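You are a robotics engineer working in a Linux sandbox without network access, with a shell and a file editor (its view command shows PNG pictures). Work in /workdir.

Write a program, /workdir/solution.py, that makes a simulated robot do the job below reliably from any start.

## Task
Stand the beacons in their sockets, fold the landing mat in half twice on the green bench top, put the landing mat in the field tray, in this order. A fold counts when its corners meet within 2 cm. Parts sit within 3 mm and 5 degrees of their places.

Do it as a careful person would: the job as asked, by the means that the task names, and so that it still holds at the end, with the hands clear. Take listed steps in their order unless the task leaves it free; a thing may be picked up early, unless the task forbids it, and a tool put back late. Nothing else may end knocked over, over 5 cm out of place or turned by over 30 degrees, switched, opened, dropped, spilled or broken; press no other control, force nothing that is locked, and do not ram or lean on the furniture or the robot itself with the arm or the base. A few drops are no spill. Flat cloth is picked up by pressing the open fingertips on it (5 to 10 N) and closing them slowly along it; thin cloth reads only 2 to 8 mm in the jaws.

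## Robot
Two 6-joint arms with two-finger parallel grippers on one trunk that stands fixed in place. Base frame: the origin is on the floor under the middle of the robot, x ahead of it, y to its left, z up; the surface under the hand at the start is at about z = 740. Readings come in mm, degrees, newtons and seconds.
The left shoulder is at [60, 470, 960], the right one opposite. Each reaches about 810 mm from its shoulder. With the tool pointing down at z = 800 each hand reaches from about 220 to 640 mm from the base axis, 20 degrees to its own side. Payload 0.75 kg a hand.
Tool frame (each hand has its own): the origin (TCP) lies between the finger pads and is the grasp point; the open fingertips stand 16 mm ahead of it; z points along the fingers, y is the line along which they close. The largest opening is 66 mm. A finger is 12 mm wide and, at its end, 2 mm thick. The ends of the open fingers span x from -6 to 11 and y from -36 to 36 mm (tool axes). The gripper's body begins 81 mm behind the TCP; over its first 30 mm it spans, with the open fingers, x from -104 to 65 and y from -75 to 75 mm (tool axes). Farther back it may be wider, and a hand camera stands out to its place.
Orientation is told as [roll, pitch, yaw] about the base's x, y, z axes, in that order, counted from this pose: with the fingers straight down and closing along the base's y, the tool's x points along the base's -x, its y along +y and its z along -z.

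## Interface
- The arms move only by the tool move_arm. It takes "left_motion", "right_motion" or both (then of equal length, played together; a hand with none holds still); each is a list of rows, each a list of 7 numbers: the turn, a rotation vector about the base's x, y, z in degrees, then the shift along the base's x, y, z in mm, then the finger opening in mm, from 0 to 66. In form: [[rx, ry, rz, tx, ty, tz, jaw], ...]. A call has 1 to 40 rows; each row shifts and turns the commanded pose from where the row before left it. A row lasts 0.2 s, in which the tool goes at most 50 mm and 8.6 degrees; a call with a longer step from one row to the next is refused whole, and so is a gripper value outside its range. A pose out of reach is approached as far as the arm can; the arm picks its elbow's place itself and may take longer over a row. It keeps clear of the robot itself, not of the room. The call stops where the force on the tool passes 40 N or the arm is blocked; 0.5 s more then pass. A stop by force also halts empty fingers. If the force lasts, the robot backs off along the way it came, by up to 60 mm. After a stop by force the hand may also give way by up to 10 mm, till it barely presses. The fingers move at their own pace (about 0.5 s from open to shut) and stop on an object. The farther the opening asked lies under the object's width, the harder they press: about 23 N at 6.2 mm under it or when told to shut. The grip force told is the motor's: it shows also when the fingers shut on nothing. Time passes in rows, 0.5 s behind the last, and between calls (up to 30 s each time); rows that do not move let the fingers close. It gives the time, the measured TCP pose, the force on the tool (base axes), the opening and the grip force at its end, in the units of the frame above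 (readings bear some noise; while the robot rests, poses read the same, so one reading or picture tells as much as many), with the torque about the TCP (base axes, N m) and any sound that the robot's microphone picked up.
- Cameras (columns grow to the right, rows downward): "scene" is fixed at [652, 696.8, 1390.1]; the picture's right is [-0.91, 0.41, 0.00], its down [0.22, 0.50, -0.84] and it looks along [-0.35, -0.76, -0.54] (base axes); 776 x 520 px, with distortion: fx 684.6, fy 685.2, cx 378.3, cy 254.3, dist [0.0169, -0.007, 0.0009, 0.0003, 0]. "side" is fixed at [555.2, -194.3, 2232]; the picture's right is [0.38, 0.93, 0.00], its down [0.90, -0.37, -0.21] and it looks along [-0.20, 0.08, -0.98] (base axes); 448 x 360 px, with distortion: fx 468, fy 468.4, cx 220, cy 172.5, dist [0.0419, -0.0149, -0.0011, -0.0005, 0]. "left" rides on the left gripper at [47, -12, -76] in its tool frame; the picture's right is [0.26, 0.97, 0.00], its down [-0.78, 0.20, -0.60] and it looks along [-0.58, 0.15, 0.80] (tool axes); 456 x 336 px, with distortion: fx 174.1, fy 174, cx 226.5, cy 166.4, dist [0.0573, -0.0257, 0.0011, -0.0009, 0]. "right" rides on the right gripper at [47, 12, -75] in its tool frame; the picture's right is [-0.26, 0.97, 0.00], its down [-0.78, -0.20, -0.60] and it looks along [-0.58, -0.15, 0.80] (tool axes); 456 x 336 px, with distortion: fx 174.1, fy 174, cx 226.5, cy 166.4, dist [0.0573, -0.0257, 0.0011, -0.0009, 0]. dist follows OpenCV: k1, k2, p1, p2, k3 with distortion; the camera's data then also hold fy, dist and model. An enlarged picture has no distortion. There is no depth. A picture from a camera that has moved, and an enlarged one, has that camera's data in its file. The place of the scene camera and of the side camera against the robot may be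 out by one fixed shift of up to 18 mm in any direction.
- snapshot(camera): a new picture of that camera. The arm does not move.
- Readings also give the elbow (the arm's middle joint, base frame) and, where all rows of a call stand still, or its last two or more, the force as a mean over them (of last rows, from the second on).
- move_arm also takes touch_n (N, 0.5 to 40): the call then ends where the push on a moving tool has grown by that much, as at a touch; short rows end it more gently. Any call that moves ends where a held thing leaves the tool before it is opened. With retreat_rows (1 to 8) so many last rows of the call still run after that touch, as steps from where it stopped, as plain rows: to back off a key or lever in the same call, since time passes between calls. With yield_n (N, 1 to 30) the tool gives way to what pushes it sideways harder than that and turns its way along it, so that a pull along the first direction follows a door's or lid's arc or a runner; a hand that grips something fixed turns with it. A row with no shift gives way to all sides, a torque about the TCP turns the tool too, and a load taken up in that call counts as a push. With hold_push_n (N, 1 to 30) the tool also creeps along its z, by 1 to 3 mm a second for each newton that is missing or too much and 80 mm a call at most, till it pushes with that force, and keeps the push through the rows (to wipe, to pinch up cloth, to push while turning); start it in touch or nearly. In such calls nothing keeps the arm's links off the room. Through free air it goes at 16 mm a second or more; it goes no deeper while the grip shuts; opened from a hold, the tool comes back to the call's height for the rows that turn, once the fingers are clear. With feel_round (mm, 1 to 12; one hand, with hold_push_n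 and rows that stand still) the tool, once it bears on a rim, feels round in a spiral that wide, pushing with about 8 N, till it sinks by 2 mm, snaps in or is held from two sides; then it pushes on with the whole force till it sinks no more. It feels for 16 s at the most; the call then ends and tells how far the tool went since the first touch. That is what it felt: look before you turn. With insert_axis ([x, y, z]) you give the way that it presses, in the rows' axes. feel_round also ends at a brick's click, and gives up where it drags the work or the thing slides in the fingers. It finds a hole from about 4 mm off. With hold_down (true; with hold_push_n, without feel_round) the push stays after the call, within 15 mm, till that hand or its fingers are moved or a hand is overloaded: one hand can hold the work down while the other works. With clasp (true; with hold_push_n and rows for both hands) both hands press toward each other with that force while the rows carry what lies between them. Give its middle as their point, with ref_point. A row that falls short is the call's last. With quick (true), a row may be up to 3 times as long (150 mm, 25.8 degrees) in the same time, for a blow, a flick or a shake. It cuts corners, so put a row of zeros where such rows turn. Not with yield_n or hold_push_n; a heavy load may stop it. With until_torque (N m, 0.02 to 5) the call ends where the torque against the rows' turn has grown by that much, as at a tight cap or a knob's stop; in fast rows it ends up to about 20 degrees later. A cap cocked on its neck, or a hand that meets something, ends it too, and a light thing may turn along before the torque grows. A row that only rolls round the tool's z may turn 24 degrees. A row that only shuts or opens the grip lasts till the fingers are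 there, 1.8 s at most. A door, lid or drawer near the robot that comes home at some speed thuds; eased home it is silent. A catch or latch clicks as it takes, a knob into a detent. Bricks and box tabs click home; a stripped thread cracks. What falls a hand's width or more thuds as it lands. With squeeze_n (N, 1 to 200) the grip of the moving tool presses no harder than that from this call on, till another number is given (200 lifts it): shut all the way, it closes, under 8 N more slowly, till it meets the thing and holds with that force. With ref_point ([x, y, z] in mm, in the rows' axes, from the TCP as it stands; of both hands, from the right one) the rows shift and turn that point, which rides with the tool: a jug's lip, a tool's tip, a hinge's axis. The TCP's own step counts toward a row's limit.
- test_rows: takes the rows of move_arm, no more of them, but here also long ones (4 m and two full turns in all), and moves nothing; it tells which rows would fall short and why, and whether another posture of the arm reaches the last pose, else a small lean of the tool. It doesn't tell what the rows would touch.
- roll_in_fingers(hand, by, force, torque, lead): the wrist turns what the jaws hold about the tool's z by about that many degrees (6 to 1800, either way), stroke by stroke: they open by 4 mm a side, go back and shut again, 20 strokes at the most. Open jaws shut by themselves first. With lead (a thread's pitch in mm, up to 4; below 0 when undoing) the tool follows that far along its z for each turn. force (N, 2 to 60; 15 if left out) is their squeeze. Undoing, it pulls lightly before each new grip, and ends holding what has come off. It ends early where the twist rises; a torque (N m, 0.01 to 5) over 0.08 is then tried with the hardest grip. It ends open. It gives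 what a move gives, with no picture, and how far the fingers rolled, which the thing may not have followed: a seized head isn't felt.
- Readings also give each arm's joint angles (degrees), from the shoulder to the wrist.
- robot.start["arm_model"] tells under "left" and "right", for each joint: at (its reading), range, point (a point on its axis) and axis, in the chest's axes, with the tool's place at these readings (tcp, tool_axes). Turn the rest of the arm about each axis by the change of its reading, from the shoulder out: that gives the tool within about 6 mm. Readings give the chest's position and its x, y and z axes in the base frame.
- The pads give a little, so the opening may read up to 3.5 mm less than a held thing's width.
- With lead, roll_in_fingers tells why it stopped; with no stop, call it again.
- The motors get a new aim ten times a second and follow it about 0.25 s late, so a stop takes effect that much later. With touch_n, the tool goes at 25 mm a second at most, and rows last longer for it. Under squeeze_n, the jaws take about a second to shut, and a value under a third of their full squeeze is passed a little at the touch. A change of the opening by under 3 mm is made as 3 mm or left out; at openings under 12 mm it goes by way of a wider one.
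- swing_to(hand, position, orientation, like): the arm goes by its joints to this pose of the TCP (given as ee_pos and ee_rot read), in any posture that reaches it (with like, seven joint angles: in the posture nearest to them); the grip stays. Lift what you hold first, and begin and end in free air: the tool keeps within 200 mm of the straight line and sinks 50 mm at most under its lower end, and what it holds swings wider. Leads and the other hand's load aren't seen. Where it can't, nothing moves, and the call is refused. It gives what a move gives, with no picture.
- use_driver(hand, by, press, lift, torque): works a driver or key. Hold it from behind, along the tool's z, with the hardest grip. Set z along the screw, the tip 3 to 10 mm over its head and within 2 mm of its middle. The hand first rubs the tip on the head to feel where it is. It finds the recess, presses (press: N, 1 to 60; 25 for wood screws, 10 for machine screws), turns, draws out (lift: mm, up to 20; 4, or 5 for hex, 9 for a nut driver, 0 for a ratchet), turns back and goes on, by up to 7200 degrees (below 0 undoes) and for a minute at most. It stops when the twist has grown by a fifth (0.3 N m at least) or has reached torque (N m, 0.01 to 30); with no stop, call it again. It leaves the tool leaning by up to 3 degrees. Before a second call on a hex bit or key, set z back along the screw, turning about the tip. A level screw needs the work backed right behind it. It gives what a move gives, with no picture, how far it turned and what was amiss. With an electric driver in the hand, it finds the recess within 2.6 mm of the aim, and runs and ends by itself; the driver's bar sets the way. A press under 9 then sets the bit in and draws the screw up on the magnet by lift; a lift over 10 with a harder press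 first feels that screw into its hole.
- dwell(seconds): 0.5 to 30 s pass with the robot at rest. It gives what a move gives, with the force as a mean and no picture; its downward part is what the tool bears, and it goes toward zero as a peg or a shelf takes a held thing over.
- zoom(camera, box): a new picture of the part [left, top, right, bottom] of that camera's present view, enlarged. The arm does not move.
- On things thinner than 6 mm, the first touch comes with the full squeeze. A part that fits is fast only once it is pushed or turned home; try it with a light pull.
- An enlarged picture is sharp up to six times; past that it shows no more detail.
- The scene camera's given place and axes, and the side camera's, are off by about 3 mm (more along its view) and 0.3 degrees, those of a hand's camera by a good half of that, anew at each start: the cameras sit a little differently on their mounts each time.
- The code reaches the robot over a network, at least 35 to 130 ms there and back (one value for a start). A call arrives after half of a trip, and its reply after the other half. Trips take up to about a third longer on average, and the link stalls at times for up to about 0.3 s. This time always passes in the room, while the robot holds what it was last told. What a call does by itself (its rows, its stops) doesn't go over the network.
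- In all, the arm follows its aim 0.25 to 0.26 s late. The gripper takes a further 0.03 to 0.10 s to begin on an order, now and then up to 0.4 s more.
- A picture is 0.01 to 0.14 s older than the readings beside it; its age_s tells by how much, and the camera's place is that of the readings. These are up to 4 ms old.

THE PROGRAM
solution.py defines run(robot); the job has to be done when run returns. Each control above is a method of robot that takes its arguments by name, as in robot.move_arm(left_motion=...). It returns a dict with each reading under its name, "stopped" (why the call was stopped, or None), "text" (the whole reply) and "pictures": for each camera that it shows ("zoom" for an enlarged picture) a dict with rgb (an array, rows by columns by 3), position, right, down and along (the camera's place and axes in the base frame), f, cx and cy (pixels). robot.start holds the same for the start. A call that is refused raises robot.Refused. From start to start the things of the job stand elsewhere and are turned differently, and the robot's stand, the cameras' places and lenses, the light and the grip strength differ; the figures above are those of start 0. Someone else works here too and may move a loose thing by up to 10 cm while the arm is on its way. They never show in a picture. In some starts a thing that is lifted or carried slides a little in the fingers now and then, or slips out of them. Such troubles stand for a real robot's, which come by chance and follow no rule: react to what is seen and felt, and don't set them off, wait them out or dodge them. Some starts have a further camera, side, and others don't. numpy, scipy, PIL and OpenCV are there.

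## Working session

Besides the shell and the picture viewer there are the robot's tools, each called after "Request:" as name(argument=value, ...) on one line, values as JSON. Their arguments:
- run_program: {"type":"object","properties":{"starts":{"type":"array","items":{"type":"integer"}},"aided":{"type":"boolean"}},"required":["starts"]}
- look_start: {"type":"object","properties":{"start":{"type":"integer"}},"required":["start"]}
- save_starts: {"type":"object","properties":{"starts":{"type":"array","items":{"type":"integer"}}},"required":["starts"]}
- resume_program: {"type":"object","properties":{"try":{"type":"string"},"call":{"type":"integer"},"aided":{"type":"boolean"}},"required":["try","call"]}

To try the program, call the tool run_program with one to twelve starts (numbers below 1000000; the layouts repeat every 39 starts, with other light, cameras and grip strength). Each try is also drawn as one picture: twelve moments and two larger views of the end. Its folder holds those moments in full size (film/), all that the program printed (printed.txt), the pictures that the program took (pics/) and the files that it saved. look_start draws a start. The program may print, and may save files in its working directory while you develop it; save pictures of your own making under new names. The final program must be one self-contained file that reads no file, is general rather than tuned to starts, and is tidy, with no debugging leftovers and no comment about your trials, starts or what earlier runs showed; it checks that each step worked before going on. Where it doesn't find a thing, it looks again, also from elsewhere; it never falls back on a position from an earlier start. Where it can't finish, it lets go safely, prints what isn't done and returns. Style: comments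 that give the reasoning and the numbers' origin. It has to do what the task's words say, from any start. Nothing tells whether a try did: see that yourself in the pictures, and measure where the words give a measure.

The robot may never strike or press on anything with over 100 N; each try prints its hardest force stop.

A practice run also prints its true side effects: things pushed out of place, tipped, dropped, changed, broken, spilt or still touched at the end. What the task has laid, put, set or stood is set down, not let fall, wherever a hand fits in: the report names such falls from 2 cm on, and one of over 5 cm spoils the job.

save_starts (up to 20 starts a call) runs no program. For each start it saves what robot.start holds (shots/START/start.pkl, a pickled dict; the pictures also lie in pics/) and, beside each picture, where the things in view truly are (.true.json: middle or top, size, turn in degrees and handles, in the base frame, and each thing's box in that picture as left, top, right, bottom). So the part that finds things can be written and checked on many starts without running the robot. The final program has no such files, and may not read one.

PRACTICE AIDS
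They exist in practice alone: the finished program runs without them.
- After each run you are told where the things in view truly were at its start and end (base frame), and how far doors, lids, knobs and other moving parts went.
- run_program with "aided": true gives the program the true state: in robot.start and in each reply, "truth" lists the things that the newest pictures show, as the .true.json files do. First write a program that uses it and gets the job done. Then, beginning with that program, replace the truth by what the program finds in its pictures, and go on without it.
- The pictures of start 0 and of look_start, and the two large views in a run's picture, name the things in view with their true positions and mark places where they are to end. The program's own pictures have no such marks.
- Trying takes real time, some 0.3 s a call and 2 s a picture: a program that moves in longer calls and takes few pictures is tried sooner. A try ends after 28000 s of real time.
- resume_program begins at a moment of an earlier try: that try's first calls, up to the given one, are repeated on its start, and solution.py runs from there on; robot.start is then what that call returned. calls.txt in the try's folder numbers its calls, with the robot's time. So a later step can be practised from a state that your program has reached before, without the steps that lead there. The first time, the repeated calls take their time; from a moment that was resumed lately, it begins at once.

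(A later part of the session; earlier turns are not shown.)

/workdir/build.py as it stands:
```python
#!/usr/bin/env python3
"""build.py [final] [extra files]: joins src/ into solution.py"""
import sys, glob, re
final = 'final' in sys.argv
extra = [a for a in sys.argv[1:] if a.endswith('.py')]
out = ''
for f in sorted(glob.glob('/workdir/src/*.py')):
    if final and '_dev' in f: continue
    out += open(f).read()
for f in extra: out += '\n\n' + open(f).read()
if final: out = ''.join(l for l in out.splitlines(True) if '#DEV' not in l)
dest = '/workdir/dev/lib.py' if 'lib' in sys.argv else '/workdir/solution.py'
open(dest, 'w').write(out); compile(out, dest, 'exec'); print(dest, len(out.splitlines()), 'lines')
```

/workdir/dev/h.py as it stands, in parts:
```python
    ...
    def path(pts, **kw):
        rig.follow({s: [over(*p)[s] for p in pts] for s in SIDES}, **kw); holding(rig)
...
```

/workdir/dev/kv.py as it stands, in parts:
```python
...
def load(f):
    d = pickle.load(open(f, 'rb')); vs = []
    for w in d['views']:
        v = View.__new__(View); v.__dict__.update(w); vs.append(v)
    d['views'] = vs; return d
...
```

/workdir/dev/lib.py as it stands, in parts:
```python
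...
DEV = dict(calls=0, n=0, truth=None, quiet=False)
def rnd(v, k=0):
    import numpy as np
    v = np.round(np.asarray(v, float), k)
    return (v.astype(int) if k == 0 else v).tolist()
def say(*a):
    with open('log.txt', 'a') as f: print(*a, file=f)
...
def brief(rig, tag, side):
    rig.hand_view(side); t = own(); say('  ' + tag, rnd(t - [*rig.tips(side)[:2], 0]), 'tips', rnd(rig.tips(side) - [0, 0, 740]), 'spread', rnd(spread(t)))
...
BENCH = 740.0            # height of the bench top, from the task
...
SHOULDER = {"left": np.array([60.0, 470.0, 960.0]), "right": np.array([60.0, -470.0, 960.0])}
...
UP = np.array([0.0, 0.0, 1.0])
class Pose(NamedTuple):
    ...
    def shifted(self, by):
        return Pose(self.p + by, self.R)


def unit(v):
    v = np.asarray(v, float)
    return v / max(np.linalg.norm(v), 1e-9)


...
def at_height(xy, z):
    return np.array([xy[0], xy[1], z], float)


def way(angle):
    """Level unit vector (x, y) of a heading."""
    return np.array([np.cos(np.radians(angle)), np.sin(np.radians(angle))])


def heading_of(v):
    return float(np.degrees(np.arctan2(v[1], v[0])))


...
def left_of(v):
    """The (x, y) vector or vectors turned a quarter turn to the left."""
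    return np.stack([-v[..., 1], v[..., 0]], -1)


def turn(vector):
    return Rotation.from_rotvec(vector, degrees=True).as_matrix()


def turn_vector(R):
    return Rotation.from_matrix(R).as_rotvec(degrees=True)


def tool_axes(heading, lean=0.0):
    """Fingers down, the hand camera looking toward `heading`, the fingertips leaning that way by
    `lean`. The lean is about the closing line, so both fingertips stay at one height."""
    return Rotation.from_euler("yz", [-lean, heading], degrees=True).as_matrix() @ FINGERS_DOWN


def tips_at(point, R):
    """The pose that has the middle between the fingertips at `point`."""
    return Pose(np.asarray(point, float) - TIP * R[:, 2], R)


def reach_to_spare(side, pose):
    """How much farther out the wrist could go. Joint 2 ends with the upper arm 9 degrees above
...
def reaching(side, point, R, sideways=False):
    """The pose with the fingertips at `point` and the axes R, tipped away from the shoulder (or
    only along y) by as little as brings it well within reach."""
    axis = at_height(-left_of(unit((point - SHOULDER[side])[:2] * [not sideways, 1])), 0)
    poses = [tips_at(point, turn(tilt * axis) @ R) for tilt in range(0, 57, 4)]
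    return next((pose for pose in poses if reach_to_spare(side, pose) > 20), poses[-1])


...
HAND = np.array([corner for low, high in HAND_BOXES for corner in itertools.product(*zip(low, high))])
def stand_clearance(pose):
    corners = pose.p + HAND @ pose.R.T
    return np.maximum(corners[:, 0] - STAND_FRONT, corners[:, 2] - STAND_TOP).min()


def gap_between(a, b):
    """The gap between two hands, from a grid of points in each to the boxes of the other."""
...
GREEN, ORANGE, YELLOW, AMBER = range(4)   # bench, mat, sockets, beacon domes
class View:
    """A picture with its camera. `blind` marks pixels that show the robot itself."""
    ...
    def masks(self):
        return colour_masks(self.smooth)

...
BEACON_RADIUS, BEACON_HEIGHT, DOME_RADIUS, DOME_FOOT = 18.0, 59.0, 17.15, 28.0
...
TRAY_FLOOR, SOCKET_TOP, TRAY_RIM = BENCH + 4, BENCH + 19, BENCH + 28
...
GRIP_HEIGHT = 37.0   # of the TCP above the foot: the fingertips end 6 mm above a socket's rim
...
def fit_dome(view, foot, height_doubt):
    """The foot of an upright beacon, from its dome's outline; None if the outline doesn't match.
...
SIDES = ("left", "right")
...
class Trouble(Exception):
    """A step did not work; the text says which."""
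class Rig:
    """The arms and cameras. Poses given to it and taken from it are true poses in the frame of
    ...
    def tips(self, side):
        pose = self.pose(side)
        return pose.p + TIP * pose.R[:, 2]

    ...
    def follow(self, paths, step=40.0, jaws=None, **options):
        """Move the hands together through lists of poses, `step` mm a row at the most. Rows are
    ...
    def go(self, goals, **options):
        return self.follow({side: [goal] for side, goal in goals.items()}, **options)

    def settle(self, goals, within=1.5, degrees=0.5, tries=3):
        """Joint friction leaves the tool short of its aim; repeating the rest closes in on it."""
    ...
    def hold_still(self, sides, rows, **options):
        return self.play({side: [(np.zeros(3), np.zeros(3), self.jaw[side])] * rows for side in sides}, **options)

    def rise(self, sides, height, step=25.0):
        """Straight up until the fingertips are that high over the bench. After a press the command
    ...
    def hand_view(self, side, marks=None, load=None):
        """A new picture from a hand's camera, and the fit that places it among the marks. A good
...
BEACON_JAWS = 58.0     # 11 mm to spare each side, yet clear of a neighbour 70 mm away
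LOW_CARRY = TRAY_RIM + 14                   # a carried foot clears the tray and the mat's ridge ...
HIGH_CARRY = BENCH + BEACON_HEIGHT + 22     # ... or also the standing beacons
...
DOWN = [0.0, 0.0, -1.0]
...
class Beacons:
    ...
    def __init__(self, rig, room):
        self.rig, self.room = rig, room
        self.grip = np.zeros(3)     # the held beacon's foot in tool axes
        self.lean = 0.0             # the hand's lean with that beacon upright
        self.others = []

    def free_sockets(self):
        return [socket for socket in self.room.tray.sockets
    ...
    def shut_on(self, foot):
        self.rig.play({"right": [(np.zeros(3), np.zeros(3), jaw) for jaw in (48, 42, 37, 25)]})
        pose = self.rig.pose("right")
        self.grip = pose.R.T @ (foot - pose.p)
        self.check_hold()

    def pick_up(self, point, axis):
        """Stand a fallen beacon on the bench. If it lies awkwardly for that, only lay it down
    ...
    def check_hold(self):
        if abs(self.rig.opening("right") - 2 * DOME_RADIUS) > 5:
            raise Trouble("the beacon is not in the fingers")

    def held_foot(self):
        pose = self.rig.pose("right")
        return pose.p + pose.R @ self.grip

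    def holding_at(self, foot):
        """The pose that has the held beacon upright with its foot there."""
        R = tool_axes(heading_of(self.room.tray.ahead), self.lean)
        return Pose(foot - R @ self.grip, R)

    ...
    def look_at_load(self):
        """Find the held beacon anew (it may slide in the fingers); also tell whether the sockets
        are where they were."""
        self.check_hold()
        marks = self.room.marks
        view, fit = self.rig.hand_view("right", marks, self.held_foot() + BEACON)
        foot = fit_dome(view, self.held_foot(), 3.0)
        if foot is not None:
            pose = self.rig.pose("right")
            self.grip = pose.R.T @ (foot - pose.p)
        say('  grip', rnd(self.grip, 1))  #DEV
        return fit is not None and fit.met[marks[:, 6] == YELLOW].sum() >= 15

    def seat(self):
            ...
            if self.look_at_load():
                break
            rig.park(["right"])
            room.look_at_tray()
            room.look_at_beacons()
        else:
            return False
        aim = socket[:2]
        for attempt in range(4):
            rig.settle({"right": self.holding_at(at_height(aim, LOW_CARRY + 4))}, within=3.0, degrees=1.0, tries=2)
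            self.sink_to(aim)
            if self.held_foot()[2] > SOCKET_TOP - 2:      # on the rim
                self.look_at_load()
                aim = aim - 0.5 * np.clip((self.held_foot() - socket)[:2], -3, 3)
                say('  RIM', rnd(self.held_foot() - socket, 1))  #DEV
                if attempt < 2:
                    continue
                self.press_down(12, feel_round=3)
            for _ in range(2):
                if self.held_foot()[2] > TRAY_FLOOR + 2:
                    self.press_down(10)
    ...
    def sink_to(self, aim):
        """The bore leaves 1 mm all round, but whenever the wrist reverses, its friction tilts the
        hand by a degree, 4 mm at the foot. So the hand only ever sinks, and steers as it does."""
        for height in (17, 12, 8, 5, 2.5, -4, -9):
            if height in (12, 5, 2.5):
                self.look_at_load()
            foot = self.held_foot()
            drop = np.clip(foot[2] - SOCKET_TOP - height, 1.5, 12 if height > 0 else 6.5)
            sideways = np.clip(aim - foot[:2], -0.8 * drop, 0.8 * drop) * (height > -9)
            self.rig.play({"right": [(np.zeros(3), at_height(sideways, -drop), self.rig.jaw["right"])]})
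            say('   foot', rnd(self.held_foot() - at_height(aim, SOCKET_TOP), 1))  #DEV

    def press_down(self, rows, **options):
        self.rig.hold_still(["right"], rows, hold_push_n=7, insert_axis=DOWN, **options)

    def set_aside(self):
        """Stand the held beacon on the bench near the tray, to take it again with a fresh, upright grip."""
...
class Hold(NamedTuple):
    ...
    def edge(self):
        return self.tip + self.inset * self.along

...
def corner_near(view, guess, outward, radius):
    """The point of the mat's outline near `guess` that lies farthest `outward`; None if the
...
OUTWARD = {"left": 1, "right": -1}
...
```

View /workdir/view/a.png

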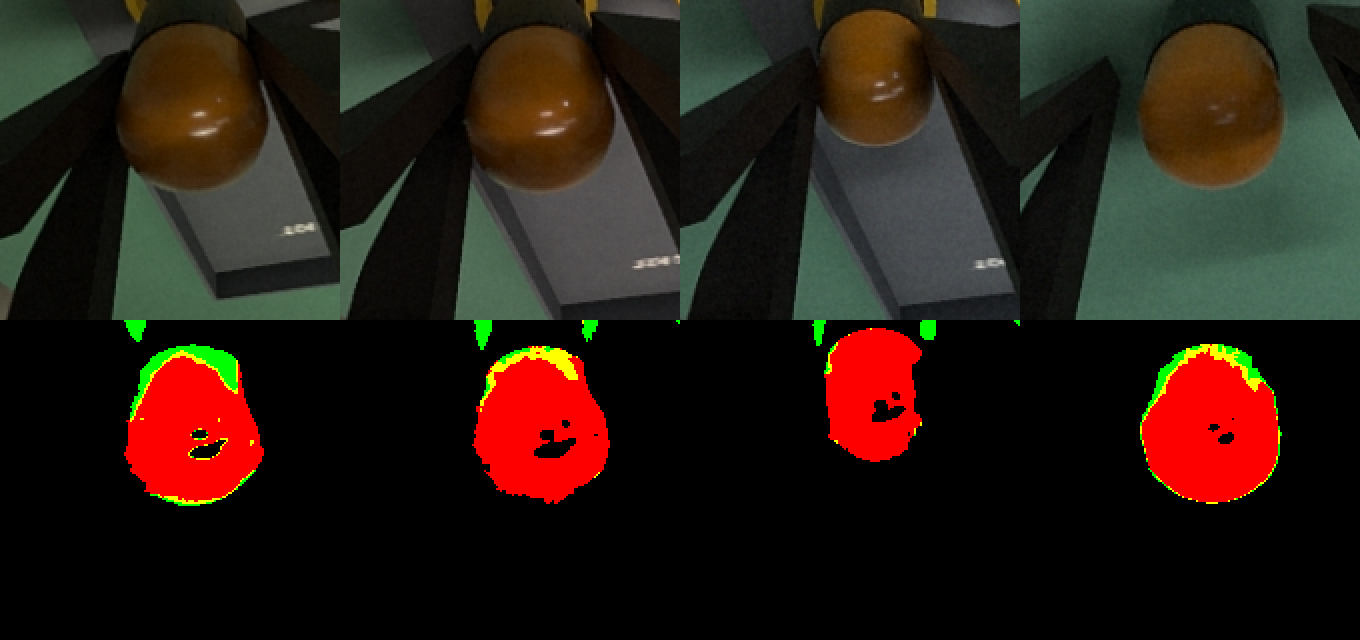

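```bash
cd /workdir; python3 - <<'E'
import re
p='src/40_beacons.py'; s=open(p).read()
s=s.replace("LOW_CARRY = TRAY_RIM + 14                   # a carried foot clears the tray and the mat's ridge ...",
"SLIDE = 16.0           # a beacon that slides in the fingers catches again this much lower, by its round top\nLOW_CARRY = TRAY_RIM + SLIDE + 3            # a carried foot clears the tray and the mat's ridge ...")
s=s.replace("""        self.lean = 0.0             # the hand's lean with that beacon upright
""","""        self.lean = 0.0             # the hand's lean with that beacon upright
        self.width = 0.0            # the opening that goes with that grip
        self.unseen_slide = False
""")
s=s.replace("""        self.grip = pose.R.T @ (foot - pose.p)
        self.check_hold()

    def pick_up""","""        self.grip, self.width, self.unseen_slide = pose.R.T @ (foot - pose.p), self.rig.opening("right"), False
        self.check_hold()

    def pick_up""")
s=s.replace("""        if abs(self.rig.opening("right") - 2 * DOME_RADIUS) > 5:
            raise Trouble("the beacon is not in the fingers")
""","""        \"\"\"The opening is steady to 0.3 mm; it narrows by 2 mm when the beacon slides.\"\"\"
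        opening = self.rig.opening("right")
        if abs(opening - 2 * DOME_RADIUS) > 5:
            raise Trouble("the beacon is not in the fingers")
        if opening < self.width - 1.2:
            self.grip = self.grip + SLIDE * tool_axes(0, self.lean).T @ DOWN
            self.width, self.unseen_slide = opening, True
            say('  SLID', opening)  #DEV
""")
s=s.replace("""        foot = fit_dome(view, self.held_foot(), 3.0)
        if foot is not None:
            pose = self.rig.pose("right")
            self.grip = pose.R.T @ (foot - pose.p)
""","""        view.masks[AMBER] |= view.masks[YELLOW]      # the dome's rim mirrors the green bench
        fits = (fit_dome(view, self.held_foot() + off * UP, 3.0) for off in (0, -7, 7))
        foot = next((foot for foot in fits if foot is not None), None)
        if foot is not None:
            pose = self.rig.pose("right")
            self.grip, self.unseen_slide = pose.R.T @ (foot - pose.p), False
""")
s=s.replace("""        for attempt in range(4):
            rig.settle({"right": self.holding_at(at_height(aim, LOW_CARRY + 4))}, within=3.0, degrees=1.0, tries=2)
""","""        for attempt in range(4):
            if self.unseen_slide or (attempt and self.grip[2] > GRIP_HEIGHT + 7):      # held by its top, it pivots
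                return False
            rig.settle({"right": self.holding_at(at_height(aim, TRAY_RIM + 18))}, within=3.0, degrees=1.0, tries=2)
""")
s=s.replace("""        for height in (17, 12, 8, 5, 2.5, -4, -9):
            if height in (12, 5, 2.5):""","""        free = None
        for height in (17, 12, 8, 5, 2.5, -4, -9):
            if height in (12, 5, 2.5):""")
s=s.replace("""            say('   foot', rnd(self.held_foot() - at_height(aim, SOCKET_TOP), 1))  #DEV
""","""            say('   foot', rnd(self.held_foot() - at_height(aim, SOCKET_TOP), 1))  #DEV
            force = self.rig.readings["right_force"][2]
            free = force if free is None else free
            if force > free + 14:      # more than the joints' friction: it bears on the ring
                break
""")
open(p,'w').write(s)
E
./build.py lib >/dev/null; cat > /tmp/t.py <<'E'
import json,os
os.chdir('/tmp')
exec(open('/workdir/dev/lib.py').read())
DEV['quiet']=True
def log_dome(view, foot, uv, offset): DEV['last']='n%d in%d'%(len(offset),(np.abs(offset)<1.5).sum())
for st,ns in ((24,(23,27,30,32,40,62,66)),(17,(22,27,30,32,38)),(11,(22,23,27,30))):
  for n in ns:
    f='/workdir/runs/030_start%d/pics/%03d_right'%(st,n)
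    if not os.path.exists(f+'.json'): continue
    p=json.load(open(f+'.json')); p['rgb']=cv2.imread(f+'.png')[...,::-1]
    v=View(p); v.masks[AMBER]|=v.masks[YELLOW]
    C=np.array([[-0.26,0.97,0],[-0.78,-0.20,-0.60],[-0.58,-0.15,0.80]]); R=(np.linalg.inv(C)@v.axes).T
    tcp=v.eye-R@np.array([47,12,-75.]); out=[]
    for slid in (0,8,16,24):
        DEV['last']=''
        foot=fit_dome(v,tcp+R@np.array([0,0,34.+slid]),3.0)
        out.append('%s %s'%(None if foot is None else rnd(R.T@(foot-tcp),1),DEV['last']))
    print(st,n,' | '.join(out))
E
python3 /tmp/t.py; grep -h -A2 "   foot" runs/030_start{3,6,7,11,14,19,20,33}/log.txt | grep -o "F\[[-0-9,]*\]" | sed 's/.*,//; s/]//' | sort -n | uniq -c | tr '\n' ' '
```

```text
24 23 [-0.3, 0.2, 35.2] n12 in11 | [-5.5, -1.5, 50.8] n19 in19 | [-5.7, -1.6, 51.3] n20 in19 | [-8.1, -2.0, 58.4] n18 in15
24 27 [-0.1, -0.0, 35.8] n13 in11 | [-5.1, -1.8, 51.0] n20 in20 | [-5.3, -1.9, 51.6] n21 in21 | [-8.0, -2.4, 59.8] n18 in17
24 30 [-0.0, 0.3, 35.6] n12 in11 | [-5.3, -1.7, 51.5] n22 in20 | [-5.5, -1.8, 51.9] n23 in21 | [-7.9, -2.5, 59.2] n18 in15
24 32 [-3.7, -0.2, 45.4] n21 in15 | [-5.7, -1.7, 51.1] n19 in19 | [-6.0, -1.9, 51.6] n20 in20 | [7.4, 1.7, 56.0] n19 in15
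24 40 [-4.4, -1.8, 44.7] n21 in20 | [-4.7, -1.9, 45.2] n23 in22 | [-5.2, -2.2, 46.6] n19 in19 | [7.4, 1.6, 55.3] n17 in14
24 62 [-3.4, -0.7, 33.1] n34 in33 | [-3.5, -0.8, 33.4] n34 in34 | [-7.6, -2.6, 45.3] n19 in14 | [-12.0, -3.8, 56.5] n14 in10
24 66 [-3.2, -0.0, 33.6] n36 in36 | [-3.3, -0.1, 33.8] n36 in36 | [-5.7, -0.8, 41.0] n22 in16 | [-11.7, -2.1, 56.6] n14 in10
17 22 [0.4, 0.2, 32.5] n19 in19 | [0.1, -0.1, 33.3] n21 in19 | [-5.1, -2.5, 48.5] n16 in14 | None 
17 27 [-1.0, 0.3, 31.9] n29 in28 | [-1.2, 0.3, 32.2] n31 in30 | None  | None 
17 30 [-0.8, 0.4, 31.9] n32 in30 | [-1.0, 0.3, 32.2] n29 in29 | None n15 in8 | None 
17 32 [-0.8, 0.4, 31.8] n30 in28 | [-1.0, 0.4, 32.1] n28 in27 | None n15 in8 | None 
17 38 [-0.9, 0.3, 31.9] n26 in24 | [-1.1, 0.4, 32.3] n23 in23 | [-6.9, -1.5, 48.9] n12 in12 | [6.6, 3.4, 57.1] n13 in10
11 23 [-2.8, -2.1, 34.0] n23 in20 | [-3.4, -2.2, 35.5] n22 in22 | None  | None 
11 27 [-1.5, -0.2, 34.2] n19 in19 | [-1.9, -0.3, 35.1] n20 in19 | [-6.5, -1.7, 47.9] n16 in14 | None 
11 30 [-1.6, -0.3, 34.3] n16 in15 | [-2.3, -0.6, 36.2] n19 in16 | [-6.5, -1.9, 47.5] n17 in15 | None 
      1 -3       3 2      15 3      38 4      10 5       4 6       5 7       1 8       3 9       2 10       6 11       6 12       3 13       1 23       1 34 
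```

```bash
cd /workdir; grep -h "F2 holds\|^LAID\|^DRAWN" runs/030_start*/log.txt | cut -c1-220; python3 - <<'E'
import pickle
st=pickle.load(open('/workdir/shots/1/start.pkl','rb'))
for s in ('left','right'): print([ (j['at'],j['range']) for j in st['arm_model'][s]['joints']] if 'joints' in st['arm_model'][s] else st['arm_model'][s])
E
```

```text
LAID [[206, 240, 141], [212, -111, 136], [471, -108, 0], [462, 237, 1]] tips [[208, 238, 136], [211, -99, 135]] far 344 open 0.74
F2 holds [[322, -108], [454, -106]] [36, 0] gap 45 spare [7, 49] stand 26
DRAWN [[425, 67, 5], [481, -161, 142], [478, -161, 128], [424, 72, 0]] tips [[335, -194, 127], [466, -159, 129]] far 271 open 0.33
LAID [[207, 247, 137], [206, -103, 154], [430, -124, 1], [442, 231, 1]] tips [[208, 242, 137], [205, -101, 150]] far 355 open 0.66
F2 holds [[294, -113], [430, -113]] [22, -8] gap 27 spare [9, 48] stand 16
DRAWN [[390, 85, 0], [434, -159, 152], [422, -210, 98], [384, 85, 0]] tips [[303, -184, 122], [438, -158, 129]] far 312 open 0.35
LAID [[210, 246, 148], [210, -109, 166], [413, -103, 0], [400, 254, 0]] tips [[207, 243, 143], [204, -102, 148]] far 357 open 0.57
F2 holds [[276, -95], [401, -98]] [16, -16] gap 17 spare [23, 35] stand 5
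DRAWN [[383, 67, 4], [425, -165, 147], [400, -218, 132], [375, 83, 0]] tips [[285, -184, 114], [414, -159, 127]] far 329 open 0.33
LAID [[205, 250, 146], [210, -103, 142], [430, -109, 0], [427, 240, 1]] tips [[208, 239, 139], [208, -97, 138]] far 348 open 0.63
F2 holds [[291, -111], [422, -96]] [20, -12] gap 26 spare [6, 30] stand 13
DRAWN [[410, 70, 2], [439, -162, 147], [429, -162, 128], [410, 70, 0]] tips [[296, -179, 113], [426, -159, 129]] far 265 open 0.31
LAID [[204, 243, 139], [203, -97, 167], [447, -110, 4], [442, 242, 2]] tips [[209, 242, 137], [205, -101, 145]] far 351 open 0.7
F2 holds [[307, -86], [437, -103]] [30, 0] gap 29 spare [28, 62] stand 18
DRAWN [[421, 67, 2], [460, -165, 140], [452, -162, 127], [429, 73, 0]] tips [[320, -181, 134], [444, -159, 127]] far 268 open 0.33
LAID [[205, 241, 145], [210, -111, 145], [460, -108, 3], [453, 241, 0]] tips [[209, 237, 139], [209, -93, 133]] far 349 open 0.69
F2 holds [[303, -107], [436, -107]] [30, 0] gap 32 spare [9, 66] stand 14
DRAWN [[427, 87, 10], [446, -158, 134], [459, -158, 134], [433, 93, 0]] tips [[314, -180, 110], [445, -156, 129]] far 285 open 0.34
LAID [[204, 250, 140], [205, -110, 154], [432, -114, 11], [438, 233, 0]] tips [[209, 245, 139], [206, -104, 152]] far 347 open 0.66
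F2 holds [[274, -101], [407, -110]] [16, -12] gap 18 spare [17, 55] stand 5
DRAWN [[395, 96, 2], [418, -165, 154], [427, -163, 129], [407, 100, 0]] tips [[281, -181, 114], [414, -160, 129]] far 293 open 0.33
LAID [[208, 252, 145], [199, -96, 135], [459, -106, 0], [460, 249, 0]] tips [[206, 239, 139], [207, -96, 130]] far 355 open 0.73
F2 holds [[329, -108], [463, -95]] [36, 0] gap 48 spare [7, 35] stand 33
DRAWN [[441, 84, 2], [478, -159, 151], [470, -156, 130], [439, 83, 0]] tips [[342, -185, 112], [467, -158, 128]] far 274 open 0.32
LAID [[207, 243, 139], [203, -105, 179], [411, -99, 0], [367, 256, 0]] tips [[210, 242, 138], [204, -103, 155]] far 357 open 0.55
F2 holds [[264, -94], [401, -95]] [16, 0] gap 5 spare [24, 80] stand -5
DRAWN [[357, 95, 2], [411, -159, 144], [400, -160, 130], [363, 108, 0]] tips [[271, -167, 113], [407, -157, 130]] far 300 open 0.31
LAID [[212, 246, 145], [212, -117, 150], [441, -102, 15], [428, 224, 1]] tips [[209, 239, 136], [212, -96, 135]] far 326 open 0.61
F2 holds [[299, -116], [429, -103]] [30, 0] gap 31 spare [-6, 68] stand 6
DRAWN [[372, 75, 2], [441, -161, 136], [460, -159, 130], [380, 82, 0]] tips [[313, -185, 117], [446, -156, 127]] far 285 open 0.3
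LAID [[215, 248, 148], [210, -93, 158], [463, -104, 1], [461, 242, 0]] tips [[210, 235, 140], [209, -95, 137]] far 345 open 0.7
F2 holds [[311, -108], [443, -99]] [36, 0] gap 46 spare [7, 55] stand 15
DRAWN [[420, 63, 1], [453, -160, 139], [464, -160, 134], [425, 71, 0]] tips [[324, -183, 143], [447, -157, 127]] far 269 open 0.32
{'at': [54.9, 31.05, 0.0, 57.13, 0.0, 92.6, 54.82], 'range': [[-175.0, 175.0], [-104.0, 70.0], [0.0, 0.0], [2.0, 178.0], [-175.0, 175.0], [-105.0, 126.0], [-175.0, 175.0]], 'point': [[60.0, 470.0, -48.1], [60.0, 470.0, 0.0], [60.0, 470.0, 0.0], [178.3, 301.7, 226.3], [293.3, 138.1, 232.6], [350.7, 56.4, 235.8], [349.9, 57.5, 131.1]], 'axis': [[0.0, 0.0, -1.0], [0.8181, 0.5751, 0.0], [0.0, 0.0, 0.0], [0.8181, 0.5751, 0.0], [-0.5748, 0.8177, -0.0317], [0.8181, 0.5751, 0.0], [0.0078, -0.0111, 0.9999]], 'slides': [False, False, False, False, False, False, False], 'tcp': [349.3, 58.6, 36.1], 'tool_axes': [[-1.0, 0.0005, 0.007], [0.0006, 0.9999, 0.0111], [-0.007, 0.0111, -0.9999]]}
{'at': [39.03, 0.99, 0.0, 88.48, -0.05, 91.18, 38.99], 'range': [[-175.0, 175.0], [-104.0, 70.0], [0.0, 0.0], [2.0, 178.0], [-175.0, 175.0], [-105.0, 126.0], [-175.0, 175.0]], 'point': [[60.0, -470.0, -48.0], [60.0, -470.0, 0.0], [60.0, -470.0, 0.0], [110.3, -429.3, 298.9], [265.6, -303.3, 300.8], [343.3, -240.3, 301.7], [342.4, -241.2, 197.0]], 'axis': [[0.0, 0.0, 1.0], [-0.6298, 0.7768, 0.0], [0.0, 0.0, 0.0], [-0.6298, 0.7768, 0.0], [0.7768, 0.6297, 0.0093], [-0.6298, 0.7768, -0.0009], [-0.0082, -0.0078, -0.9999]], 'slides': [False, False, False, False, False, False, False], 'tcp': [341.7, -241.9, 102.0], 'tool_axes': [[-1.0, 0.0001, 0.0074], [0.0001, 1.0, -0.0078], [-0.0074, -0.0078, -0.9999]]}
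```

```bash
cd /workdir; cp src/60_fold.py dev/old_60_030.py; cat > src/55_iron.py <<'E'


# ---------------------------------------------------------------- smoothing a laid edge

def bench_clearance(pose):
    return (pose.p + HAND @ pose.R.T)[:, 2].min() - BENCH


def tipped(toward, angle):
    """The turn that tips an upright hand's body that way, about its fingertips."""
    return turn(angle * at_height(left_of(toward), 0))


class Stroke(NamedTuple):
    """A pinch leaves the cloth that it took up rucked, and springs back by chance. Stroking the
    ruck out, while the other hand pins the layers by the crease, gives a known length again.
    The stroke runs `out` to a corner, `depth` from the crease; `inward` points off the side edge."""
    side: str
    corner: np.ndarray
    out: np.ndarray
    inward: np.ndarray
    depth: float
    bite: float
    lane: float = 12.0
    pin_lane: float = 18.0

    @property
    def other(self):
        return SIDES[self.side == "left"]

    @property
    def pin(self):
        return at_height(self.corner - (self.depth - 26) * self.out + self.pin_lane * self.inward, BENCH)

    def point(self, beyond):
        """The place on the stroke's line that far beyond the corner."""
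        end = self.corner + self.lane * self.inward
        return at_height(end + beyond * unit(end - self.pin[:2]), BENCH)

    def attitudes(self):
        """The margin (mm) and the axes of the stroking and of the pinning hand that keep both
        within reach and clear of each other, the bench and the stand, with little lean."""
        def margin(side, poses):
            return min(min(reach_to_spare(side, pose) - 12, stand_clearance(pose) - 8, bench_clearance(pose) - 10) for pose in poses)

        ends = self.point(-self.bite - 24), self.point(24)
        heading = max((heading_of(self.out) + a for a in (-90, 90)), key=lambda h: way(h) @ (ends[0] - SHOULDER[self.side])[:2])
        strokes = [(0.1 * abs(roll - 12) + 0.1 * abs(lean), tipped(self.out, roll) @ tool_axes(heading, lean))
                   for roll in range(0, 29, 7) for lean in range(-10, 31, 8)]
        home = heading_of(SHOULDER[self.other] - self.pin)
        pins = [(0.1 * tilt + 0.01 * abs(yaw), tipped(way(home + swing), tilt) @ tool_axes(home + 180 + yaw))
                for tilt in range(4, 45, 8) for swing in range(-60, 61, 30) for yaw in range(-60, 61, 30)]
        strokes = [(min(margin(self.side, [tips_at(p, R) for p in ends]), 4), cost, R) for cost, R in strokes]
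        pins = [(min(margin(self.other, [tips_at(self.pin, R)]), 4), cost, R) for cost, R in pins]
        best = -np.inf, None, None, None
        for (m, cost, R), (n, more, S) in sorted(itertools.product(strokes, pins), key=lambda c: c[0][1] + c[1][1] - 2 * min(c[0][0], c[1][0])):
            if 2 * min(m, n) - cost - more < best[0]:
                break
            least = min(m, n, gap_between(tips_at(ends[0], R), tips_at(self.pin, S)) - 18)
            best = max(best, (2 * least - cost - more, least, R, S), key=lambda b: b[0])
        return best[1:]

    def within_reach(self):
        """The same stroke, with the pin as near to the side edge as the other hand can get."""
        for pin_lane in np.arange(max(self.lane, 16.0), 100, 12):
            stroke = self._replace(pin_lane=pin_lane)
            if stroke.attitudes()[0] > -3:
                break
        return stroke


def smooth(rig, room, stroke):
    side, other = stroke.side, stroke.other
    stroke = stroke.within_reach()
    margin, R, S = stroke.attitudes()
    rig.rise(SIDES, 70)
    rig.go({side: tips_at(stroke.point(-stroke.bite) + 75 * UP, R), other: tips_at(stroke.pin + 75 * UP, S)},
           jaws=dict.fromkeys(SIDES, 0))
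    rig.hand_view(other, room.marks)
    tip = corner_near(rig.hand_view(side, room.marks)[0], stroke.corner, stroke.out - stroke.inward, 30)
    stroke = stroke if tip is None else stroke._replace(corner=tip)
    say('STROKE', side, 'margin %.0f' % margin, 'pin lane', stroke.pin_lane, 'corner', rnd(stroke.corner), tip is not None, 'tilts', rnd([R[:2, 2] * -57, S[:2, 2] * -57]))  #DEV
    start = stroke.point(-stroke.bite - 24)
    for height in (35, 14):
        rig.go({side: tips_at(start + height * UP, R), other: tips_at(stroke.pin + height * UP, S)}, step=20.0)
    rig.hold_still([other], 13, hold_push_n=10, hold_down=True, insert_axis=DOWN)
    for again in range(DEV['passes']):
        if again:
            for height in (35, 14):
                rig.go({side: tips_at(start + height * UP, R)}, step=20.0)
        rig.hold_still([side], 10, hold_push_n=DEV['push'], insert_axis=DOWN)
        if not again: brief(rig, 'PINNED', side)  #DEV
        shift = (stroke.point(24) - rig.tips(side)) * [1, 1, 0]
        rig.go({side: rig.pose(side).shifted(shift)}, step=8.0, hold_push_n=DEV['push'], insert_axis=DOWN)
        rig.rise([side], 35, 20.0)
        brief(rig, 'STROKED', side)  #DEV
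    rig.rise(SIDES, 70, 20.0)
E
./build.py lib; cat > /tmp/t.py <<'E'
import os,time
os.chdir('/tmp')
exec(open('/workdir/dev/lib.py').read())
X,Y=np.array([1.,0]),np.array([0,1.])
for xf in (465,478,490):
  for name,s in (('c1',Stroke('right',np.array([xf,-106.]),X,Y,180,42)),('c0',Stroke('left',np.array([xf,248.]),X,-Y,180,50)),
               ('f2 corner',Stroke('left',np.array([xf,100.]),Y,-X,180,53)),('f2 crease',Stroke('left',np.array([xf-180,100.]),Y,X,180,53))):
    t=time.time(); s=s.within_reach(); m,R,S=s.attitudes()
    print(xf,name,'pinlane',s.pin_lane,'margin %.0f'%m,'stroke body',rnd(R[:2,2]*-57),'head %.0f'%heading_of(-R[:,0]),'pin body',rnd(S[:2,2]*-57),'head %.0f'%heading_of(-S[:,0]),'gap %.0f'%gap_between(tips_at(s.point(-s.bite-24),R),tips_at(s.pin,S)),'%.1fs'%(time.time()-t))
E
python3 /tmp/t.py
```

```text
/workdir/dev/lib.py 1734 lines
465 c1 pinlane 16.0 margin 4 stroke body [13, -21] head 84 pin body [-14, 31] head -101 gap 28 0.5s
465 c0 pinlane 52.0 margin 2 stroke body [14, 6] head -89 pin body [-14, -37] head 137 gap 25 0.1s
465 f2 corner pinlane 16.0 margin 4 stroke body [-6, 14] head 1 pin body [10, -32] head 42 gap 22 1.0s
465 f2 crease pinlane 16.0 margin 4 stroke body [-6, 14] head 1 pin body [17, -29] head 55 gap 25 1.1s
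478 c1 pinlane 16.0 margin 4 stroke body [12, -28] head 82 pin body [-27, 2] head -68 gap 24 0.3s
478 c0 pinlane 52.0 margin 0 stroke body [14, 6] head -89 pin body [-15, -37] head 136 gap 25 0.1s
478 f2 corner pinlane 16.0 margin 4 stroke body [2, 14] head -0 pin body [9, -32] head 41 gap 22 0.7s
478 f2 crease pinlane 16.0 margin 4 stroke body [-6, 14] head 1 pin body [16, -29] head 54 gap 24 1.1s
490 c1 pinlane 16.0 margin 4 stroke body [12, -28] head 82 pin body [-12, 24] head -97 gap 29 0.2s
490 c0 pinlane 64.0 margin 2 stroke body [14, -2] head -90 pin body [-15, -36] head 135 gap 22 0.1s
490 f2 corner pinlane 16.0 margin 4 stroke body [2, 14] head -0 pin body [9, -32] head 40 gap 22 0.8s
490 f2 crease pinlane 16.0 margin 4 stroke body [-6, 14] head 1 pin body [15, -30] head 52 gap 24 1.2s
```

```bash
cd /workdir; cat > dev/p1.py <<'E'
def run(robot):
    rig = Rig(robot); X, Y = np.array([1., 0]), np.array([0, 1.])
    def row(side, goal):
        P = rig.pose(side); return [[*map(float, turn_vector(goal.R @ P.R.T)), *map(float, goal.p - P.p), 0.0]]
    rig.go({s: reaching(s, np.array([440, 72 + 170 * o, 840.]), tool_axes(-90 * o)) for s, o in OUTWARD.items()}, step=48.0, jaws=dict.fromkeys(SIDES, 0))
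    xf = 478
    for name, s in (('c1', Stroke('right', np.array([xf, -106.]), X, Y, 180, 42)), ('c0', Stroke('left', np.array([xf, 248.]), X, -Y, 180, 50)),
               ('f2 corner', Stroke('left', np.array([xf, 100.]), Y, -X, 180, 53)), ('f2 crease', Stroke('left', np.array([xf - 180, 100.]), Y, X, 180, 53))):
        s = s.within_reach(); m, R, S = s.attitudes()
        goals = {s.side: tips_at(s.point(-s.bite - 24) + 75 * UP, R), s.other: tips_at(s.pin + 75 * UP, S)}
        print(name, rig.go(goals, step=48.0), [(h, rnd(rig.pose(h).p - g.p), rnd(turn_vector(rig.pose(h).R @ g.R.T)), rig.readings[h + '_joint angles'], rig.readings[h + '_force']) for h, g in goals.items()])
        print('  ', robot.test_rows(**{h + '_motion': row(h, g.shifted(-78 * UP)) for h, g in goals.items()})['text'][:300])
        print('  ', robot.test_rows(**{s.side + '_motion': row(s.side, tips_at(s.point(24), R))})['text'][:300])
E
./build.py dev/p1.py
```

```text
/workdir/solution.py 1749 lines
```

Request:
run_program(starts=[3])

```text
start 3: the program ran to its end; ended at 12 s after 13 calls; force stops 0; side effects: none; picture: runs/033_start3/film.png
truly, at the start (base frame, mm): landing beacon middle [329.0, -92.0, 770.0], turned -7.0 degrees; landing beacon middle [402.0, -257.0, 769.0], turned 87.0 degrees; landing beacon middle [287.0, -202.0, 769.0], turned 90.0 degrees; landing mat middle [461.0, 110.0, 746.0], its own corners [[249.0, 216.0, 740.0], [343.0, -113.0, 740.0], [581.0, 135.0, 741.0], [598.0, 306.0, 740.0]], 84% lying open; green bench top top [548.0, -120.0, 740.0], turned -90.0 degrees; field tray top [426.0, -445.0, 744.0], turned -90.0 degrees; field tray middle [399.0, -445.0, 754.0], turned -90.0 degrees
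truly, at the end (base frame, mm): landing beacon middle [329.0, -92.0, 770.0], turned -7.0 degrees; landing beacon middle [402.0, -257.0, 769.0], turned 87.0 degrees; landing beacon middle [287.0, -202.0, 769.0], turned 90.0 degrees; landing mat middle [461.0, 110.0, 746.0], its own corners [[249.0, 216.0, 740.0], [343.0, -113.0, 740.0], [581.0, 135.0, 741.0], [598.0, 306.0, 740.0]], 84% lying open; green bench top top [548.0, -120.0, 740.0], turned -90.0 degrees; field tray top [426.0, -445.0, 744.0], turned -90.0 degrees; field tray middle [399.0, -445.0, 754.0], turned -90.0 degrees
c1 None [('right', [-4, 2, -16], [-1, 1, 0], [34.7, 39.8, 0.0, 85.2, 39.5, 56.4, -74.2], [9.8, 6.5, -3.6]), ('left', [0, 2, -5], [1, 0, 0], [73.4, 57.3, 0.0, 46.3, -27.9, 68.7, 16.5], [-3.8, 15.1, 0.3])]
   every row is in reach
   every row is in reach
c0 None [('left', [-69, -213, -23], [3, -27, 18], [63.1, 41.9, 0.0, 76.6, -15.1, 52.8, -1.7], [3.6, -10.9, -3.4]), ('right', [66, -197, -6], [-7, 35, -18], [46.7, 39.6, 0.0, 83.2, 36.1, 41.3, -77.2], [-3.0, -5.3, -0.5])]
   left hand would fall short: row 1 (row 1: the arm would meet the other arm; short by 221.0 mm and 31.0 degrees; another posture of the arm reaches the last pose)
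right hand would fall short: row 1 (row 1: the arm would meet the other arm; short by 210.0 mm and 38.0 degrees; no clear posture reaches 
   left hand would fall short: row 1 (row 1: the arm would meet the other arm; short by 294.0 mm and 32.0 degrees; another posture of the arm reaches the last pose)
f2 corner None [('left', [-122, -20, -20], [17, -25, -69], [62.9, 41.5, 0.0, 76.8, -14.6, 52.6, -1.2], [2.9, -9.0, -1.2]), ('right', [-77, 53, -4], [2, -33, 40], [46.5, 39.6, 0.0, 82.3, 36.1, 42.4, -73.1], [-7.5, -4.2, -2.1])]
   left hand would fall short: row 1 (row 1: the arm would meet the other arm; short by 131.0 mm and 72.0 degrees; another posture of the arm reaches the last pose)
   left hand would fall short: row 1 (row 1: the arm would meet the other arm; short by 179.0 mm and 74.0 degrees; another posture of the arm reaches the last pose)
f2 crease None [('left', [31, -21, -19], [21, -18, -68], [62.9, 41.3, 0.0, 76.8, -14.0, 52.7, 0.2], [0.3, -4.4, -3.0]), ('right', [70, 51, -3], [6, -31, 26], [46.2, 39.6, 0.0, 82.2, 36.6, 42.9, -71.4], [3.7, 3.9, -1.6])]
   left hand would fall short: row 1 (row 1: the arm would meet the other arm; short by 68.0 mm and 71.0 degrees; another posture of the arm reaches the last pose)
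right hand would fall short: row 1 (row 1: the arm would meet the other arm; short by 109.0 mm and 39.0 degrees; another posture of the arm
   left hand would fall short: row 1 (row 1: the arm would meet the other arm; short by 139.0 mm and 73.0 degrees; another posture of the arm reaches the last pose)
```

```bash
cd /workdir; cat > dev/p1.py <<'E'
def run(robot):
    rig = Rig(robot); X, Y = np.array([1., 0]), np.array([0, 1.])
    def row(side, goal):
        P = rig.pose(side); return [[*map(float, turn_vector(goal.R @ P.R.T)), *map(float, goal.p - P.p), 0.0]]
    rig.go({s: reaching(s, np.array([440, 72 + 170 * o, 840.]), tool_axes(-90 * o)) for s, o in OUTWARD.items()}, step=48.0, jaws=dict.fromkeys(SIDES, 0))
    xf = 478
    for name, s in (('c1', Stroke('right', np.array([xf, -106.]), X, Y, 180, 42)), ('c0', Stroke('left', np.array([xf, 248.]), X, -Y, 180, 50)),
               ('f2 corner', Stroke('left', np.array([xf, 100.]), Y, -X, 180, 53)), ('f2 crease', Stroke('left', np.array([xf - 180, 100.]), Y, X, 180, 53))):
        s = s.within_reach(); m, R, S = s.attitudes()
        goals = {s.side: tips_at(s.point(-s.bite - 24) + 75 * UP, R), s.other: tips_at(s.pin + 75 * UP, S)}
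        apart = {h: np.array([0, 80 * o, 0]) for h, o in OUTWARD.items()}
        print(name, rig.follow({h: [rig.pose(h).shifted(apart[h]), g.shifted(apart[h]), g] for h, g in goals.items()}, step=48.0), [(h, rnd(rig.pose(h).p - g.p), rnd(turn_vector(rig.pose(h).R @ g.R.T))) for h, g in goals.items()], 'gap', rnd(gap_between(*goals.values())))
        print('  ', robot.test_rows(**{h + '_motion': row(h, g.shifted(-78 * UP)) for h, g in goals.items()})['text'][:200])
        print('  ', robot.test_rows(**{s.side + '_motion': row(s.side, tips_at(s.point(24) + 75 * UP, R))})['text'][:200])
        for name2, d in (('along', unit(s.pin - s.point(0))), ('y', np.array([0, -OUTWARD[s.side], 0.]))):
            t = robot.test_rows(**{s.side + '_motion': row(s.side, rig.pose(s.side).shifted(100 * d))})['text']
            m = re.search(r'short by ([\d.]+)', t); k = 100 - float(m.group(1)) if m else 100
            print('   closer', name2, rnd(k), 'gap there', rnd(gap_between(rig.pose(s.side).shifted(k * d), rig.pose(s.other))), 'other arm' in t)
E
./build.py dev/p1.py
```

```text
/workdir/solution.py 1754 lines
```

Request:
run_program(starts=[3])

```text
start 3: the program ran to its end; ended at 19 s after 21 calls; force stops 0; side effects: none; picture: runs/034_start3/film.png
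truly, at the start (base frame, mm): landing beacon middle [329.0, -92.0, 770.0], turned -7.0 degrees; landing beacon middle [402.0, -257.0, 769.0], turned 87.0 degrees; landing beacon middle [287.0, -202.0, 769.0], turned 90.0 degrees; landing mat middle [461.0, 110.0, 746.0], its own corners [[249.0, 216.0, 740.0], [343.0, -113.0, 740.0], [581.0, 135.0, 741.0], [598.0, 306.0, 740.0]], 84% lying open; green bench top top [548.0, -120.0, 740.0], turned -90.0 degrees; field tray top [426.0, -445.0, 744.0], turned -90.0 degrees; field tray middle [399.0, -445.0, 754.0], turned -90.0 degrees
truly, at the end (base frame, mm): landing beacon middle [329.0, -92.0, 770.0], turned -7.0 degrees; landing beacon middle [402.0, -257.0, 769.0], turned 87.0 degrees; landing beacon middle [287.0, -202.0, 769.0], turned 90.0 degrees; landing mat middle [461.0, 110.0, 746.0], its own corners [[249.0, 216.0, 740.0], [343.0, -113.0, 740.0], [581.0, 135.0, 741.0], [598.0, 306.0, 740.0]], 84% lying open; green bench top top [548.0, -120.0, 740.0], turned -90.0 degrees; field tray top [426.0, -445.0, 744.0], turned -90.0 degrees; field tray middle [399.0, -445.0, 754.0], turned -90.0 degrees
c1 None [('right', [-2, -1, 1], [0, 0, 0]), ('left', [1, 4, -5], [1, 0, 0])] gap 24
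   every row is in reach
   every row is in reach
   closer along 94 gap there 0 True
   closer y 100 gap there 9 False
c0 None [('left', [0, 2, 1], [0, 1, 1]), ('right', [5, -1, -5], [0, 0, 1])] gap 25
   every row is in reach
   every row is in reach
   closer along 93 gap there 0 True
   closer y 100 gap there 0 False
f2 corner None [('left', [1, -3, -2], [1, 0, 0]), ('right', [-5, 3, 3], [-1, 0, -1])] gap 22
   every row is in reach
   every row is in reach
   closer along 36 gap there 0 False
   closer y 36 gap there 0 False
f2 crease None [('left', [0, 3, 0], [0, 0, 0]), ('right', [-1, -1, 0], [0, 0, 0])] gap 24
   every row is in reach
   every row is in reach
   closer along 100 gap there 0 False
   closer y 100 gap there 0 False
```

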